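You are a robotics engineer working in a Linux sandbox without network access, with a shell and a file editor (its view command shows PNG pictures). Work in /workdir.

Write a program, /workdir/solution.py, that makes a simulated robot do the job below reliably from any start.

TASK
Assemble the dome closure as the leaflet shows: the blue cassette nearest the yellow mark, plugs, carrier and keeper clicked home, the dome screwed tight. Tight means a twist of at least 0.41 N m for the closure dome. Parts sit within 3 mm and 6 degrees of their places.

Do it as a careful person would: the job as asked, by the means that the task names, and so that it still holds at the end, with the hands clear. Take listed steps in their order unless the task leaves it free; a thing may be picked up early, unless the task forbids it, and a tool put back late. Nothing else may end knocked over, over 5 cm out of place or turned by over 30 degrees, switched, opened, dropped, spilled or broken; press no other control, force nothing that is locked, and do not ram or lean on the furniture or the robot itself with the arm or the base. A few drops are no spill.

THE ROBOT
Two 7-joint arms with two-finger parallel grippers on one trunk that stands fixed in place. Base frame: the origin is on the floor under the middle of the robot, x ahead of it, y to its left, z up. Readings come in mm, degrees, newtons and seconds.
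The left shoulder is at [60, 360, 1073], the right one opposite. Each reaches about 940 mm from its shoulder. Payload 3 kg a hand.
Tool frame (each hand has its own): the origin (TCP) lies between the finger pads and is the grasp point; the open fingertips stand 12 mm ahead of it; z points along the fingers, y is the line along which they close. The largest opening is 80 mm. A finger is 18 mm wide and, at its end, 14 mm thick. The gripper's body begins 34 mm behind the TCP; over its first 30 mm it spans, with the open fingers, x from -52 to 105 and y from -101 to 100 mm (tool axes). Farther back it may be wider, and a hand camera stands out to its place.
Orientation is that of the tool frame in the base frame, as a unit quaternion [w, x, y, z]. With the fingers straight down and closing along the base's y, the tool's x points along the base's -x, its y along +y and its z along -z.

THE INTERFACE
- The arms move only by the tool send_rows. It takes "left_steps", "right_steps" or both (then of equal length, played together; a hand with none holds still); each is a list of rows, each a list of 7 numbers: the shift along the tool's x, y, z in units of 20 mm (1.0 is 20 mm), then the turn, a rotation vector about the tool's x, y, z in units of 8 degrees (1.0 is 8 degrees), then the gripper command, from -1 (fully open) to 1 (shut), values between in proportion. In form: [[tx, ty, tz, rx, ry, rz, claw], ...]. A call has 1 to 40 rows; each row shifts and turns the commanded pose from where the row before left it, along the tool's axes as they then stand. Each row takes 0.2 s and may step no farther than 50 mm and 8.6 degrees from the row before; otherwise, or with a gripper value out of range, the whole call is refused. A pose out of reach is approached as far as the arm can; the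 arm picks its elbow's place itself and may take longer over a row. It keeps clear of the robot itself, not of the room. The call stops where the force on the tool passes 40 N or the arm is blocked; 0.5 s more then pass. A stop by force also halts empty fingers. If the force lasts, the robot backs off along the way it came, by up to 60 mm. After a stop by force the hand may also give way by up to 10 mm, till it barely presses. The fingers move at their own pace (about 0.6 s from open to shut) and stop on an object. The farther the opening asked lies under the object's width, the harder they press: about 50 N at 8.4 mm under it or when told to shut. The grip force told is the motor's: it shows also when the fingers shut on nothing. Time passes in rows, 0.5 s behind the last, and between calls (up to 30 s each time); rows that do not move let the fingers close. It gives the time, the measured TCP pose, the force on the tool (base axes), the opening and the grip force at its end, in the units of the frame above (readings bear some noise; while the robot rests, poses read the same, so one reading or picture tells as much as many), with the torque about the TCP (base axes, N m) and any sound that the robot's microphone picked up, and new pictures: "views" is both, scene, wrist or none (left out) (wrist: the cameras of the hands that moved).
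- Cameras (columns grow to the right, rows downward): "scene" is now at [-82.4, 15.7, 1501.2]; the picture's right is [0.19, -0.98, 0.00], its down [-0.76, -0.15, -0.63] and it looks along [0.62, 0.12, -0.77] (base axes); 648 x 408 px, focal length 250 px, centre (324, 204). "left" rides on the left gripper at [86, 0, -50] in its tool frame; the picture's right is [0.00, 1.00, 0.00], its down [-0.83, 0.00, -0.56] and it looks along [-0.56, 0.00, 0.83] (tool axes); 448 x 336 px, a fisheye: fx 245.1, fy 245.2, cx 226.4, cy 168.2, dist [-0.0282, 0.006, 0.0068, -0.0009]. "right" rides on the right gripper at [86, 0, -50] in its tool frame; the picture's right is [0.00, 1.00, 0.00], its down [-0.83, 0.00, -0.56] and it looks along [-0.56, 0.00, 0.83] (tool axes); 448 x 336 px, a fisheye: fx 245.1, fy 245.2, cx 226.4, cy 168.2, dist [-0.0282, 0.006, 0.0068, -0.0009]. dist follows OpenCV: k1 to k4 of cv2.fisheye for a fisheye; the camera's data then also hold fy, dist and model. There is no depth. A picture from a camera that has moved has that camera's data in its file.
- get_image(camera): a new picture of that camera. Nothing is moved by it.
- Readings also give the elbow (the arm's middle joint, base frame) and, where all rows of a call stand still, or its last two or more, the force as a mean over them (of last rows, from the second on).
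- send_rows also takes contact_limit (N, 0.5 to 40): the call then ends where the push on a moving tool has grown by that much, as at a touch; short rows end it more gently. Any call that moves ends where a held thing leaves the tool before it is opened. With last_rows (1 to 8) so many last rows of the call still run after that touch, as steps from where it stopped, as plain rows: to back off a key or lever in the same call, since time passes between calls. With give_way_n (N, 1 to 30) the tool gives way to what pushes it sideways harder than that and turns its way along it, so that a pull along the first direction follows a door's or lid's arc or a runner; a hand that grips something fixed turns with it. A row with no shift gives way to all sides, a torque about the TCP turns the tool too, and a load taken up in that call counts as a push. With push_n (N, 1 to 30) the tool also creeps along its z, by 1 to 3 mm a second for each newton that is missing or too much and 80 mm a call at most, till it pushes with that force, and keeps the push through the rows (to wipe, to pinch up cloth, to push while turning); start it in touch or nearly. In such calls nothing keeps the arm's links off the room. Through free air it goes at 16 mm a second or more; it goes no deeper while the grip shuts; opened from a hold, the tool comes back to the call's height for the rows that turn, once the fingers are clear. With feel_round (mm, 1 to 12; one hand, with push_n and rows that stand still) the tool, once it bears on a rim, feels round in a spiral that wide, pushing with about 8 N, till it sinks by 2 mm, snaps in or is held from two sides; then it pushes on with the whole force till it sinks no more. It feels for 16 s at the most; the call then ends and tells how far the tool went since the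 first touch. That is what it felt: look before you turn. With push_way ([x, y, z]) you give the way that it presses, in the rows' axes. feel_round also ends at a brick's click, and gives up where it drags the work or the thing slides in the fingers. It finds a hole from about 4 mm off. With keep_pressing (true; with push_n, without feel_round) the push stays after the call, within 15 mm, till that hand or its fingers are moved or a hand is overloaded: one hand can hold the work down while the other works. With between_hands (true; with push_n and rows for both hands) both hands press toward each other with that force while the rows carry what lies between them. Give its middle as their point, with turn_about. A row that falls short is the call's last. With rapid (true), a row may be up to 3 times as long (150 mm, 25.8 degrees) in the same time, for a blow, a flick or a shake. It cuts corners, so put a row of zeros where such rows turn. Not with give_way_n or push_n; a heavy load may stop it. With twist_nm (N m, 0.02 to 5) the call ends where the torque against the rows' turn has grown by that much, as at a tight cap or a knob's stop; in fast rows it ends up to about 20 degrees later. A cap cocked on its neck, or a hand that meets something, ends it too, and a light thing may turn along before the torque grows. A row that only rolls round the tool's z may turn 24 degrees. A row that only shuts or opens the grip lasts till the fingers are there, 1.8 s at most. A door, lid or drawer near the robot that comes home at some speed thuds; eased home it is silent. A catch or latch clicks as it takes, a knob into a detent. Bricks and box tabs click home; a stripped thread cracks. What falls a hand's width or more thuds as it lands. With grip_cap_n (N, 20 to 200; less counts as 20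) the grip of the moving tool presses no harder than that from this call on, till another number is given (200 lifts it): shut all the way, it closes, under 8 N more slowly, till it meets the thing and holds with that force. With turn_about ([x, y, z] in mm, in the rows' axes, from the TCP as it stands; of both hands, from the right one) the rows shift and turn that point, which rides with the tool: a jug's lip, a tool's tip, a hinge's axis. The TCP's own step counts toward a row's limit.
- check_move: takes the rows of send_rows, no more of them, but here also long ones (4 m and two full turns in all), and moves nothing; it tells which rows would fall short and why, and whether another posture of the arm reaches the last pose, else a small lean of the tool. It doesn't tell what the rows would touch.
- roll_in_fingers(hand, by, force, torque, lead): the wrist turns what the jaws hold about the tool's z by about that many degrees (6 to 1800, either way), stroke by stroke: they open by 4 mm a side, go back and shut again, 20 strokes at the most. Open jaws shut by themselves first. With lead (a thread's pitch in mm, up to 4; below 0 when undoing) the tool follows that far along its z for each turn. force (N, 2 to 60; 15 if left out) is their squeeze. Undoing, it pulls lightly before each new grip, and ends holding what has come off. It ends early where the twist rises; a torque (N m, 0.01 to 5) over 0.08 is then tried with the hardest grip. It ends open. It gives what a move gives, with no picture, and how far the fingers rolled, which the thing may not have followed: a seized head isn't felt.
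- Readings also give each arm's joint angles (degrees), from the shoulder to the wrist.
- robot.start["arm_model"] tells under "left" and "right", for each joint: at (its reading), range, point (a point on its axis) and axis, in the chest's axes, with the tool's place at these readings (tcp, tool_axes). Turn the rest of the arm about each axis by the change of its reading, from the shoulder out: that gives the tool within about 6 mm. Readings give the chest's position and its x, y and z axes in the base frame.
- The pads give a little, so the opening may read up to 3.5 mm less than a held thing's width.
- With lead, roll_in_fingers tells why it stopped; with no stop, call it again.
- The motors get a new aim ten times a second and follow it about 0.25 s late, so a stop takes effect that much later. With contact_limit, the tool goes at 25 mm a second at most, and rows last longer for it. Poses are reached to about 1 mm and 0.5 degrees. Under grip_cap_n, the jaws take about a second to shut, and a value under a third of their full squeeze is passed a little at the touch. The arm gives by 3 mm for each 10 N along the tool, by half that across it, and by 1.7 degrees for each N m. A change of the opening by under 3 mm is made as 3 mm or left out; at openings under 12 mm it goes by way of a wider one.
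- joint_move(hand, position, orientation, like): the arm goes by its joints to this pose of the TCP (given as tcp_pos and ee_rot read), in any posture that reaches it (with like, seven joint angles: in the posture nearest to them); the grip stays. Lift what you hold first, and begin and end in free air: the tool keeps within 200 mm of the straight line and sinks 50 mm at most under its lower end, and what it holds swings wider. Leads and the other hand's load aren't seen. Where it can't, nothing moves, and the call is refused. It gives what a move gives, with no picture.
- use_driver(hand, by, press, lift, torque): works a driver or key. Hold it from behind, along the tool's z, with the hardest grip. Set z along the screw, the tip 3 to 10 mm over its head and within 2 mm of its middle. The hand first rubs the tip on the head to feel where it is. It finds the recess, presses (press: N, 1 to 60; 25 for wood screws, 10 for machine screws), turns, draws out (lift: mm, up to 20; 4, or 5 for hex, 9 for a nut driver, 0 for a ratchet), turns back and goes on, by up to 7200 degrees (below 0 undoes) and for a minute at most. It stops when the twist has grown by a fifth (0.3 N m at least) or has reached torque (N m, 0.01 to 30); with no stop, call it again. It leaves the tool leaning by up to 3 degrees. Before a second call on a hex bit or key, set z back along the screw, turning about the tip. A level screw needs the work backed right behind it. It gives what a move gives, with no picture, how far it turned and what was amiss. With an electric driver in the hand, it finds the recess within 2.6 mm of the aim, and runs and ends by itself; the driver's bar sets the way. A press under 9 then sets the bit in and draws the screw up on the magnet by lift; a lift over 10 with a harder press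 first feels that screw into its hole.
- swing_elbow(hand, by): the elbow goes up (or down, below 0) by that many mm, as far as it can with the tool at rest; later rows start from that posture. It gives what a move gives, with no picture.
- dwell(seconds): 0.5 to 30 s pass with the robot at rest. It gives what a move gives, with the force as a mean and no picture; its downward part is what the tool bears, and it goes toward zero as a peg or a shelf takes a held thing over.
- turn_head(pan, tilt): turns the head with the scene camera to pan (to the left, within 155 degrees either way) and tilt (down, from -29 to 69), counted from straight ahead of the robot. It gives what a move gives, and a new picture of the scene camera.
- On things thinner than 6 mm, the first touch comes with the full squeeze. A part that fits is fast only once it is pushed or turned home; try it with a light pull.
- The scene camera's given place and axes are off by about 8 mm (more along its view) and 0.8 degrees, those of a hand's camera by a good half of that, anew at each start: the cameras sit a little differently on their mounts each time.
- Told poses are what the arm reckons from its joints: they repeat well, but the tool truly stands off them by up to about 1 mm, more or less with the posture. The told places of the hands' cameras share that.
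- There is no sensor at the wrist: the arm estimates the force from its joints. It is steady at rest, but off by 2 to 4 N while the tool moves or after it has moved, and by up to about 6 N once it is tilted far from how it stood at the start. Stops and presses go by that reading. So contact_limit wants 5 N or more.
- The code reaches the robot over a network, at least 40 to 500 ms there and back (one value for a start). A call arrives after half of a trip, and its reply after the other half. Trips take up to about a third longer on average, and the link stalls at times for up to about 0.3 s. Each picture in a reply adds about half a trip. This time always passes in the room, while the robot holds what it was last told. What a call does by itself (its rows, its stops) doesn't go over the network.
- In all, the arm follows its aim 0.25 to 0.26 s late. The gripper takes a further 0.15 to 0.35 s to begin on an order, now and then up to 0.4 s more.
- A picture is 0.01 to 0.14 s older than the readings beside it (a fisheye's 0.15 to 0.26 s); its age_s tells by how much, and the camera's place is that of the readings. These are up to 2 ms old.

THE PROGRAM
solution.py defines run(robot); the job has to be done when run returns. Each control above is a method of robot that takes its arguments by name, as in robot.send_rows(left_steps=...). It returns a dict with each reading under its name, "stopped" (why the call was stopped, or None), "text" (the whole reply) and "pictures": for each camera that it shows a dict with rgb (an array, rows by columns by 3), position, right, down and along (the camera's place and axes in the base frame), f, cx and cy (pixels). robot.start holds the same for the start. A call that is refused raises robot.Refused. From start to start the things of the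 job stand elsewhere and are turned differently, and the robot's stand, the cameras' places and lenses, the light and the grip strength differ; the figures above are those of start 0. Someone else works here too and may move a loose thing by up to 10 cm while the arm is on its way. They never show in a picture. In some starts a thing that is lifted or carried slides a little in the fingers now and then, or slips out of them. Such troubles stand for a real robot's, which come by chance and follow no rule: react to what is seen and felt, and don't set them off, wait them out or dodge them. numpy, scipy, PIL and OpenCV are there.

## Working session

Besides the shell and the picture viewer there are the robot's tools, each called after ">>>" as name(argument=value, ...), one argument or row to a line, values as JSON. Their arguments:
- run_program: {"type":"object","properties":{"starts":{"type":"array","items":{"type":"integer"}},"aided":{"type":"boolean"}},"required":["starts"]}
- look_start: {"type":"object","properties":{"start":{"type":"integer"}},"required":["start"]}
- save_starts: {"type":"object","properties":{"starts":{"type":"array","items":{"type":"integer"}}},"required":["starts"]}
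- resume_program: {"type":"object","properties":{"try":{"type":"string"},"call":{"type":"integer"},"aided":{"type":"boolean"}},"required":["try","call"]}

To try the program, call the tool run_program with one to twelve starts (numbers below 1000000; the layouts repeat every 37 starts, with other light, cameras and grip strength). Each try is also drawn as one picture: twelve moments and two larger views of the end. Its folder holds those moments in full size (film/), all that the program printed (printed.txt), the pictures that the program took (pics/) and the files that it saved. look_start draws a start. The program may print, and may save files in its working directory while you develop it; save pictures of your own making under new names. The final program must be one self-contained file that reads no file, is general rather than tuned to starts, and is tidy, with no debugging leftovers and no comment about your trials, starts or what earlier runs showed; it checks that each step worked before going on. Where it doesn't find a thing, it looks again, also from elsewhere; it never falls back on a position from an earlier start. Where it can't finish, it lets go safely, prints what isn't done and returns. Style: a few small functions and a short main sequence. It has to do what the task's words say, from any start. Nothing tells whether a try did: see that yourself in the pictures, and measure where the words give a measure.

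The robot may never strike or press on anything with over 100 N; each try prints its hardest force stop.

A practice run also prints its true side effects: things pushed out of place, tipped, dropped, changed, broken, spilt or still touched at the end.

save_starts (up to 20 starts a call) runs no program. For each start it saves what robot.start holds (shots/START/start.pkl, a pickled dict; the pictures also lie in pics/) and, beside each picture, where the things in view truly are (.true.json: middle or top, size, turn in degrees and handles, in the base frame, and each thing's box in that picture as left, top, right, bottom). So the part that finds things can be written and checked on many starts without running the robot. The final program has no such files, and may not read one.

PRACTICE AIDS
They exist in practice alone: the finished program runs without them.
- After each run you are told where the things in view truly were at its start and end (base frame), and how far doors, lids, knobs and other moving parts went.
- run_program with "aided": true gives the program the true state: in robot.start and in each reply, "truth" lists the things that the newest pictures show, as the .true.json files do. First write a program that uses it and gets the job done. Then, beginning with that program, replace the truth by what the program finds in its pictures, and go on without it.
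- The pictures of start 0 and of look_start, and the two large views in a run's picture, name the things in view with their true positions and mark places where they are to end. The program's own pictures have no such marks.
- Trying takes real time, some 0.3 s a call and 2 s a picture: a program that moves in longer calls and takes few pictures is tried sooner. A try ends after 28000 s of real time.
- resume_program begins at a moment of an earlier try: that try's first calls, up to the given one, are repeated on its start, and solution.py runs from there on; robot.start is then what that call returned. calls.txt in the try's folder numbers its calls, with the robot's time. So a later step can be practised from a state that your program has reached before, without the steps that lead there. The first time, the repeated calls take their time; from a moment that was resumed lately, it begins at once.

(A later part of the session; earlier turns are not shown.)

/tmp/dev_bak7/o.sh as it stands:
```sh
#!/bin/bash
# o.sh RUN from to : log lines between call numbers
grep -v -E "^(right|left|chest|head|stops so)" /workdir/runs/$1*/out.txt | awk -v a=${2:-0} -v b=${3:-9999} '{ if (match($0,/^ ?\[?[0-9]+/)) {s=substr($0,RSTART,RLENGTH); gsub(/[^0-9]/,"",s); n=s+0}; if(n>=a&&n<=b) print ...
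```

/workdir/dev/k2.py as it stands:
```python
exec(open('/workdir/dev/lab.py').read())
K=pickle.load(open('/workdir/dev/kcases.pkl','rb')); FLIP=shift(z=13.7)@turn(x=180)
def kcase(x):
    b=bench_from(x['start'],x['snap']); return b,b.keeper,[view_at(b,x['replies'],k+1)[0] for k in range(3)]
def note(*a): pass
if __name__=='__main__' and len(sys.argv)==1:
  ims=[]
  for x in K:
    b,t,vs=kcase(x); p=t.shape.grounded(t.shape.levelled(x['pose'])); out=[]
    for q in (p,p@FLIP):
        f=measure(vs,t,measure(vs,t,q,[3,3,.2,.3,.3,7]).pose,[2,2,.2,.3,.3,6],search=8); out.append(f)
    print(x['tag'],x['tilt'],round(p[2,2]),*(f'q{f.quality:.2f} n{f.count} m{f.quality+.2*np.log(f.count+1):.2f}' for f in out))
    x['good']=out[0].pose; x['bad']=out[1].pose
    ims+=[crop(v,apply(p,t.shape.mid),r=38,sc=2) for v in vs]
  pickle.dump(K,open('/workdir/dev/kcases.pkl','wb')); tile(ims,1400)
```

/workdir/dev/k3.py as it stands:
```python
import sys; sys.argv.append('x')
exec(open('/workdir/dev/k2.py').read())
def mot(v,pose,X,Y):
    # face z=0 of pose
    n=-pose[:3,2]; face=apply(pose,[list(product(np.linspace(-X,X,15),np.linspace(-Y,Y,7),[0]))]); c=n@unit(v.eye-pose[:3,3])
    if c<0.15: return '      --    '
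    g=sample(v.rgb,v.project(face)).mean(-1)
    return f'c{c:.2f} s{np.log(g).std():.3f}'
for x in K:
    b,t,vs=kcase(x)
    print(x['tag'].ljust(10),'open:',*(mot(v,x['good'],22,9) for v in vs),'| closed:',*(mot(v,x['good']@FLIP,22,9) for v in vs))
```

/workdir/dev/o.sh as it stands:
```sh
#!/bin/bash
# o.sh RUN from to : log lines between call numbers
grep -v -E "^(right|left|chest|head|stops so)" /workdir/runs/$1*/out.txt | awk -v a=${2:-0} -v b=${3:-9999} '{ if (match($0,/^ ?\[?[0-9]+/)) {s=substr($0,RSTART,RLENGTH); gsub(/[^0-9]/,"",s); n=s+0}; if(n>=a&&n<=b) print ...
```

```bash
cd /workdir/dev; export OMP_NUM_THREADS=1 OPENBLAS_NUM_THREADS=1; ./o.sh 052_start1014 1330 1800 | grep -v -E "loose|base tracked|colour" | head -120; cat lab.py; python k3.py
```

```text
 1333 blue cassette held q0.84 n113 [0.1 -0. -0. 0.1 -0.6 0.1] E[-1. -1. 0.]
 1335 blue cassette held q0.77 n113 [0.1 -0.1 -0. 0. -0.7 0. ] E[-1. -0. -0.]
[1337] in (0, 0) [766.7 80. 868.2] F[1. 1. -2.] w48.4 touch 
 1337 off [-0.2 -0.3 -0.7 0.1 0.5 -0.1]
 1340 blue cassette seated q0.73 n64 [-0.3 -0.2 -0.6 -0.2 0. -0.3] E[0. -0. -1.]
 1356 keeper found q0.57 n186 [0.4 -0.2 -0. -0. 0. 2.5] E[-0. -1. -0.]
 1356 PLAN keeper right [2] 0.9 direct
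 1362 keeper tracked q0.81 n112 [-0.1 1. -0.7 -0. 0. 0.6] E[-0. 0. -1.]
 1365 keeper tracked q0.68 n144 [0.1 0.2 -0.5 -0. -0. 0.4] E[-0. 0. -1.]
 1368 keeper held q0.60 n113 [-0.1 -0.2 0. 0.1 -0.4 -0.2] E[-1. 1. -2.]
 1372 CHAOS keeper [749.3 7. 895.8 0.7 -0.3 127.3]
keeper: dropped on purpose; trying again
[1372] TROUBLE [298.8 659.7 1130.8] F[1. 1. -4.] w59.4 
[1372] TROUBLE [749.3 7. 914. ] F[-2. -1. -2.] w38.6 heard: thud
 1392 base found q0.56 n929 [0. 0. -0.1 0.1 -0. -0.2] E[-0. 0. -0.]
 1430 keeper found q0.54 n558 [10.7 -129.2 -155.8 -0.3 0.5 -58.1] E[-1. 1. -0.]
 1430 keeper fallen c0.35 16/49 q0.53 n840 [760. -122.4 753.9 -100.4 149.4 0. ] E[-1. 1. 0.]
 1430 PLAN keeper right [8] 5.7 [516.8 -0. 757. 74.4 -74.4 -65.8]
 1438 keeper tracked q0.53 n253 [1.4 -0. -0. 0. 0. 0. ] E[0. 1. 0.]
 1441 keeper tracked q0.79 n206 [-1.3 0.5 0.2 -0. -0. 0.3] E[-1. 1. 0.]
 1444 keeper held q0.70 n172 [0. 0. -0.1 0.1 -0.2 -0. ] E[-1. 0. 0.]
 1479 keeper found q0.64 n746 [1.4 0.4 -2.7 -7. 1.2 -0.1] E[-1. 0. -1.]
 1479 keeper fallen c0.13 32/49 q0.69 n652 [504.8 0.9 755.4 69.4 69.2 69.1] E[-0. 1. -1.]
 1479 PLAN keeper right [6] 2.6 direct
 1488 keeper tracked q0.58 n161 [-0.3 -0.3 0.2 0. 0.3 0. ] E[-1. 1. -0.]
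 1491 keeper tracked q0.61 n253 [-0. 0.3 0.3 0. -0.1 0. ] E[-1. 1. -0.]
 1494 keeper held q0.51 n232 [0.1 -0. 0. 0.2 0.2 -0.1] E[-1. 1. -0.]
 1501 keeper held q0.65 n233 [-0. 0. -0. 0.1 0.3 -0.1] E[-1. 1. -1.]
 1503 keeper held q0.80 n233 [-0.1 0. -0.1 0.1 0.3 -0.1] E[-1. 1. -0.]
[1505] in (0, 0) [755.7 68. 881.2] F[-2. 2. 1.] w56.0 touch 
 1505 off [0. -0.3 9.9 0.2 -0.1 -0.2]
[1506] push12 [756.1 67.9 881. ] F[-4. 3. 10.] w56.0 
 1509 keeper held q0.76 n160 [-0.1 0. -0.1 0. 0.3 -0. ] E[-1. 0. -1.]
[1511] in (1.5, 0) [756.6 69.6 881.5] F[-1. 3. 2.] w56.0 touch 
 1511 off [0.3 -2.1 10.2 0.4 0.1 -0.1]
[1512] push12 [757. 69. 881.2] F[-2. 3. 10.] w56.0 
 1515 keeper held q0.78 n232 [-0.2 0. -0.2 0. -0.2 -0. ] E[-1. 1. -0.]
[1517] in (-1.5, 0) [754.7 66.8 881.2] F[-1. 1. 0.] w56.0 touch 
 1517 off [0.1 1.3 9.9 0. -0.1 0.2]
[1518] push12 [755.2 66.8 881.2] F[-4. 2. 10.] w56.0 
 1521 keeper held q0.78 n147 [-0.1 0. -0.1 0.1 0.4 -0. ] E[-2. -0. -1.]
[1523] in (0, 1.3) [755.2 69. 881.1] F[-2. 2. 1.] w56.0 touch 
 1523 off [1. -0.7 9.8 0.1 0. -0.4]
[1524] push12 [754.7 69.7 881.2] F[-3. 2. 10.] w56.0 
 1527 keeper held q0.81 n231 [-0.3 0. -0.3 0. -0.8 -0. ] E[-1. 0. -0.]
[1529] in (0, -1.3) [757.2 66.8 881.2] F[-3. 1. 1.] w56.0 touch 
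 1529 off [-1.9 -0.3 9.9 -0.3 0. -0.1]
[1530] push12 [756.9 66.9 881.1] F[-3. 2. 10.] w56.0 
 1533 keeper held q0.74 n231 [-0.3 0. -0.3 0.1 -0.5 -0. ] E[-1. -0. -0.]
[1535] in (3, 0) [757.1 70.8 881. ] F[-2. 3. 0.] w56.0 touch 
 1535 off [0.6 -3.4 9.7 -0.1 0.1 -0.1]
[1536] push12 [757.3 70.7 880.9] F[-4. 4. 11.] w56.0 
 1539 keeper held q0.56 n153 [-0.1 0. -0.1 -0. 0.1 0. ] E[-1. -0. -0.]
[1541] in (-3, 0) [754.6 65.1 881.2] F[-1. 1. 2.] w56.0 touch 
 1541 off [-0.9 2.7 9.9 0.2 0.1 -0.2]
[1542] push12 [754.3 65.9 881.1] F[-3. 0. 11.] w56.0 
 1545 keeper held q0.81 n232 [-0.2 0. -0.2 0. 0.2 0. ] E[-1. 1. -0.]
keeper: the keeper doesn't go in; trying again
[1545] TROUBLE [300.1 660. 1130. ] F[2. -1. -3.] w79.9 
[1545] TROUBLE [755.3 65.8 885.3] F[-2. 2. -1.] w56.0 
keeper: the keeper has slipped out of the fingers; trying again
[1555] TROUBLE [300.1 660. 1130. ] F[2. -1. -3.] w79.9 
[1555] TROUBLE [510.1 -0.2 768.2] F[-3. 1. 1.] w38.1 the held thing left the tool; 
 1574 base found q0.54 n1032 [0.5 -0.6 0.6 0.2 0.1 0.1] E[-0. 0. -0.]
 1602 keeper found q0.53 n558 [11.6 -0.1 -27.3 -90.3 2.2 2.9] E[0. -1. -0.]
 1602 keeper fallen c0.14 29/49 q0.65 n840 [529. 0.1 753.7 127.3 127.3 -0. ] E[0. -1. -0.]
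 1602 PLAN keeper left [8] 6.4 [516.8 -0. 757. 74.4 -74.4 -65.8]
 1609 keeper tracked q0.55 n253 [0.1 0.5 0.5 -0. 0. -0.6] E[0. -0. 0.]
 1612 keeper tracked q0.71 n210 [-0.5 -0.1 0.4 0. -0. 0.3] E[-0. -0. 1.]
 1615 keeper held q0.31 n177 [-0.1 -0.1 -0.3 0.2 -0.3 -0.1] E[0. -1. 1.]
 1654 keeper found q0.67 n627 [-10.6 0.7 -1.8 -173. 0.1 -1.2] E[0. -0. -1.]
 1654 keeper fallen c0.07 46/49 q0.73 n721 [519.9 0.6 756.1 -69.5 -69. 69. ] E[0. -0. 0.]
 1654 PLAN keeper left [6] 4.3 direct
 1661 keeper tracked q0.89 n161 [-0.1 0. 0.2 0. -0. 0. ] E[0. -0. 0.]
 1664 keeper tracked q0.61 n253 [-0.2 -0. -0.1 0. 0. 0. ] E[-0. -0. 0.]
 1667 keeper held q0.58 n231 [-0.2 0. -0.4 0.1 0.3 -0. ] E[-0. -0. 1.]
 1675 keeper held q0.61 n232 [-0.1 0. -0.1 -0.1 -0.4 0. ] E[-0. -0. -0.]
 1677 keeper held q0.61 n232 [-0.1 0. -0.1 -0.1 -0.2 0.1] E[-0. 0. 1.]
[1679] in (0, 0) [754.4 64.7 885.4] F[-1. 1. -1.] w56.0 touch 
 1679 off [-0. 1. 17.3 -0.3 0.1 0.1]
[1680] push12 [754.4 64.1 885. ] F[-3. 4. 11.] w56.0 
 1682 keeper held q0.84 n222 [0.1 -0. 0.1 0.2 0.2 -0.2] E[3. 3. 4.]
[1684] in (1.5, 0) [754.3 64.6 884.1] F[-1. 1. -1.] w56.0 touch 
 1684 off [-0. 0.8 16. -0.3 0. -0. ]
[1685] push12 [754.7 64.5 883.7] F[-3. 2. 11.] w56.0 
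 1687 keeper held q0.66 n220 [0.4 0. 0.6 -0.1 0.5 0.1] E[2. 3. 3.]
[1689] in (-1.5, 0) [752.9 63.5 883.1] F[-1. 2. -1.] w56.0 touch 
 1689 off [-0.4 -0.9 15. 0.2 -0.1 0.1]
[1690] push12 [753.3 62.8 883. ] F[-2. 2. 11.] w56.0 
 1692 keeper held q0.72 n219 [0.5 0. 0.7 0. 0.6 -0. ] E[3. 3. 2.]
[1694] in (0, 1.3) [752.6 64.8 883.1] F[0. 0. 1.] w56.0 touch 
 1694 off [-1.5 -0. 15. -0.2 0.1 -0. ]
[1695] push12 [752.8 65. 882.6] F[0. 1. 10.] w56.0 
 1697 keeper held q0.66 n219 [0.6 0. 0.9 0. 0.7 -0. ] E[2. 3. 3.]
[1699] in (0, -1.3) [754.9 64.7 882.7] F[-0. 2. 0.] w56.0 touch 
 1699 off [0.4 1.3 14.6 -0.2 0.3 0.1]
[1700] push12 [754.3 63.8 882.1] F[-1. 3. 10.] w56.0 
 1702 keeper held q0.68 n219 [0.7 -0. 1.1 -0.1 1. 0. ] E[2. 3. 2.]
[1705] in (3, 0) [753.9 64.8 881.9] F[-1. 0. 0.] w56.0 touch 
 1705 off [-0.5 2.8 12.3 -0.2 0.1 0.5]
[1706] push12 [754. 64.2 881.4] F[-2. 2. 11.] w56.0 
 1709 keeper held q0.92 n215 [0. -0. 0.1 0. 0. -0. ] E[3. 4. 2.]
[1711] in (-3, 0) [750.6 59.5 871.6] F[-0. 2. -1.] w56.0 touch 
 1711 off [0.3 -3.4 2. -0. 0. -0.2]
[1712] push12 [750.7 59.1 871.1] F[-3. 4. 11.] w56.0 
[1713] push22 [751.4 59. 870.7] F[-4. 5. 20.] w56.0 
[1714] push30 [751.6 58.8 869.5] F[-7. 6. 28.] w56.0 
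[1715] shove [751.8 58.5 869.8] F[-4. 3. 3.] w56.0 the force on the tool passed i
 1727 keeper seated q0.40 n162 [1.7 0. -1.4 -0.1 -0.3 0.5] E[7. 8. -1.]
[1735] push22 [758.1 67.6 889.8] F[-4. 4. 17.] w17.1 
[1736] push30 [758.8 67.5 889.7] F[-8. 6. 29.] w17.1 
[1737] shove [760.1 67.2 890.2] F[-0. 1. 2.] w16.7 the force on the tool passed i
 1745 dome found q0.86 n220 [5. -0.9 -0. -1.9 0. -0. ] E[0. -2. 0.]
 1745 PLAN dome right [3] 0.8 direct
 1762 dome tracked q0.78 n95 [-0.8 2. -0.7 0.1 -0. 0. ] E[-1. 1. -1.]
 1765 dome tracked q0.74 n71 [0.2 -0.1 0.2 -0.1 -0. -0. ] E[-1. 0. -0.]
 1768 dome held q0.74 n71 [-0.2 0.1 0.1 -0.1 -0.2 0.2] E[-0. 0. -1.]
 1775 dome held q0.67 n71 [-0.1 0.1 0.1 -0.1 -0.3 0.2] E[-1. 0. -1.]
 1777 dome held q0.69 n71 [-0.1 0.1 0.1 -0.1 -0.3 0.2] E[-1. 0. -1.]
[1779] in (0, 0) [757.7 68.9 926.8] F[-1. 2. 1.] w46.8 touch 
# lab data -> labcases.pkl (compact: pictures, snapshots)
exec(open('/workdir/dev/rp.py').read())
import os
def build():
    out=[]
    for d in sorted(glob.glob('/workdir/runs/040*')):
        L,start,N=run_of(d.split('/')[-1]); start={k:v for k,v in start.items() if k not in('pictures','truth')}
        for x in pickle.load(open(d+'/lab.pkl','rb')):
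            x['start']=start; x['run']=d[-3:]; x['replies']=[L[c-1] for c in x['calls']]
            out.append(x)
    pickle.dump(out,open('/workdir/dev/labcases.pkl','wb'))
if not os.path.exists('/workdir/dev/labcases.pkl'): build()
C=pickle.load(open('/workdir/dev/labcases.pkl','rb'))
def case(i):
    x=C[i]; b=bench_from(x['start'],x['snap']); vs=[view_at(b,x['replies'],k+1)[0] for k in range(len(x['calls']))]
    return b,b.T[x['name']],vs,x
def crop(v,p,r=55,sc=3,items=()):
    im=cv2.resize(v.lens['rgb'][...,::-1].copy(),None,fx=sc,fy=sc,interpolation=cv2.INTER_CUBIC); im=(255*(im/255.)**0.7).astype(np.uint8)
    for shape,pose,c in items:
        for q in v.edges(shape,pose)[1]: cv2.circle(im,tuple(np.int32((q+.5)*sc)),1,c,-1)
    q=v.project(np.array(p,float)); im=np.pad(im,((r*sc,r*sc),(r*sc,r*sc),(0,0))); q=np.clip(q,0,[447,335]).astype(int)*sc
    return im[q[1]:q[1]+2*r*sc,q[0]:q[0]+2*r*sc][::-1,::-1].copy()
t135:777   open:       --           --           --     | closed: c0.86 s0.002 c0.85 s0.033 c0.85 s0.007
t155:973   open:       --           --           --     | closed: c0.84 s0.004 c0.84 s0.016 c0.85 s0.013
t130:805   open: c0.88 s0.124 c0.85 s0.233 c0.86 s0.158 | closed:       --           --           --    
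t130:864   open: c0.87 s0.172 c0.85 s0.235 c0.85 s0.195 | closed:       --           --           --    
t130:938   open: c0.87 s0.111 c0.85 s0.193 c0.86 s0.211 | closed:       --           --           --    
t130:1269  open: c0.87 s0.132 c0.85 s0.168 c0.86 s0.175 | closed:       --           --           --    
t130:1460  open: c0.87 s0.158 c0.87 s0.174 c0.85 s0.189 | closed:       --           --           --    
t130:1696  open: c0.48 s0.200       --           --     | closed:       --           --     c0.48 s0.083
t130:1824  open:       --     c0.50 s0.119       --     | closed:       --           --     c0.50 s0.043
t131:1784  open:       --           --           --     | closed: c0.85 s0.009 c0.85 s0.010 c0.85 s0.010
t167:647   open:       --           --           --     | closed: c0.98 s0.006 c0.87 s0.016 c0.84 s0.013
t170:556   open:       --           --           --     | closed: c0.85 s0.007 c0.85 s0.022 c0.85 s0.027
t176:452   open:       --           --           --     | closed: c0.85 s0.008 c0.84 s0.022 c0.85 s0.016
t183:462   open:       --           --           --     | closed: c0.85 s0.007 c0.85 s0.009 c0.86 s0.019
1014:1430  open: c0.85 s0.191 c0.86 s0.167 c0.84 s0.201 | closed:       --           --           --    
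1014:1479  open:       --           --     c0.45 s0.186 | closed: c0.42 s0.051       --           --    
1014:1602  open: c0.84 s0.218 c0.86 s0.172 c0.84 s0.205 | closed:       --           --           --    
1014:1654  open:       --     c0.44 s0.198 c0.36 s0.179 | closed: c0.51 s0.067       --           --    
```

```bash
cd /workdir/dev; export OMP_NUM_THREADS=1 OPENBLAS_NUM_THREADS=1; cat k1.py; cat rp.py; cat pv.py; python pv.py 052_start1014 1494 1503 1509 1667 1677 1682 1709 1727
```

```text
exec(open('/workdir/dev/lab.py').read())
K=[]
FLIP=shift(z=13.7)@turn(x=180)
for run,ns in (('042_start135',[777]),('042_start155',[973]),('043_start130',[805,864,938,1269,1460,1696,1824]),('043_start131',[1784]),('047_start167',[647]),('047_start170',[556]),('047_start176',[452]),('047_start183',[462]),('052_start1014',[1430,1479,1602,1654])):
    L,start,N=run_of(run); start={k:v for k,v in start.items() if k not in('pictures','truth')}
    for n in ns:
        rec,s=[(r,s) for r,s in N if s['n']==n and isinstance(r,tuple) and r[1].startswith('fallen')][-1]
        calls=[c for c in range(n,0,-1) if L[c-1][2].get('pictures')][:3][::-1]
        pose=rec[2][0]; tr=rec[4][0]
        if n in(1824,1479): pose=pose@FLIP
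        K.append(dict(tag=f'{run[-4:]}:{n}',start=start,snap=s,replies=[L[c-1] for c in calls],pose=pose,tilt=tr['tilt'],truth=tr))
for i,x in enumerate(C):
    if x['name']=='keeper': print(i,x.keys(),[ (t['tilt'],t['centre']) for t in x['replies'][-1][2]['truth'] if 'keeper' in t['name']])
pickle.dump(K,open('/workdir/dev/kcases.pkl','wb'))
# offline replay helpers: L,start,N=run_of(name); b=bench_at(start,N,call); v=view_at(b,L,call)
exec(open('/workdir/dev/load.py').read()); exec(open('/workdir/dev/x_truth.py').read())
import sys
def say(*a): pass
class R: Refused=Exception
def run_of(name):
    d=sorted(glob.glob(f'/workdir/runs/{name}*'))[0]
    return (pickle.load(open(d+'/log.pkl','rb')),*pickle.load(open(d+'/notes.pkl','rb')))
def bench_from(start,s):
    r=R(); r.start=start; b=Bench(r); T={t.name:t for t in b.things}; b.spots=s['spots']; b.T=T
    for n,(pose,m,ih,g) in s['things'].items():
        t=T[n]; t.pose=pose; t.mounted={T[k]:o for k,o in m.items()}; t.in_hand=ih; t.grip=t.kind.grips[g[0]] if g and g[0]<len(t.kind.grips) else None
    for a,(mount,op,load,reply) in zip(b.arms,s['arms']): a.mount=mount; a.opening=op; a.load=T.get(load); a.reply=reply
    return b
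def bench_at(start,N,call): return bench_from(start,[s for _,s in N if s['n']>=call][0] if N[-1][1]['n']>=call else N[-1][1])
def view_at(b,L,call):
    r=L[call-1][2]; side=list(r['pictures'])[0]; a=b.arms[side=='right']; a.reply=r
    return View(r['pictures'][side],a.pose@a.mount,[(fingers(round(a.width)),a.pose)]),a
def overlay(v,items,sc=4,pad=25):
    im=cv2.resize(v.lens['rgb'][...,::-1].copy(),None,fx=sc,fy=sc,interpolation=cv2.INTER_CUBIC); im=(255*(im/255.)**0.7).astype(np.uint8); P=[]
    for shape,pose,c in items:
        px=v.edges(shape,pose)[1]; P+=list(px)
        for p in px: cv2.circle(im,tuple(np.int32((p+.5)*sc)),1,c,-1)
    if not P: return im[::-sc,::-sc]
    lo=np.maximum(np.min(P,0)-pad,0).astype(int)*sc; hi=(np.max(P,0)+pad).astype(int)*sc
    return im[lo[1]:hi[1],lo[0]:hi[0]][::-1,::-1]
def gi(th,g): return [i for i,h in enumerate(th.kind.grips) if h is g][0]
# pv.py RUN calls... : pictures with the believed things drawn in
exec(open('/workdir/dev/rp.py').read())
L,start,N=run_of(sys.argv[1]); ims=[]
for c in map(int,sys.argv[2:]):
    b=bench_at(start,N,c); v,a=view_at(b,L,c); im=cv2.resize(v.lens['rgb'][...,::-1].copy(),None,fx=1.5,fy=1.5,interpolation=cv2.INTER_CUBIC); im=(255*(im/255.)**0.75).astype(np.uint8)
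    for t in b.things:
        if t.pose is not None and t is not b.leaflet:
            for p in v.toward(t).edges(t.shape,t.pose)[1][::2]: cv2.circle(im,tuple(np.int32((p+.5)*1.5)),0,(0,255,0),-1)
    im=im[::-1,::-1].copy(); cv2.putText(im,str(c),(5,20),0,.7,(0,0,255),2); ims.append(im)
tile(ims,1400)
```

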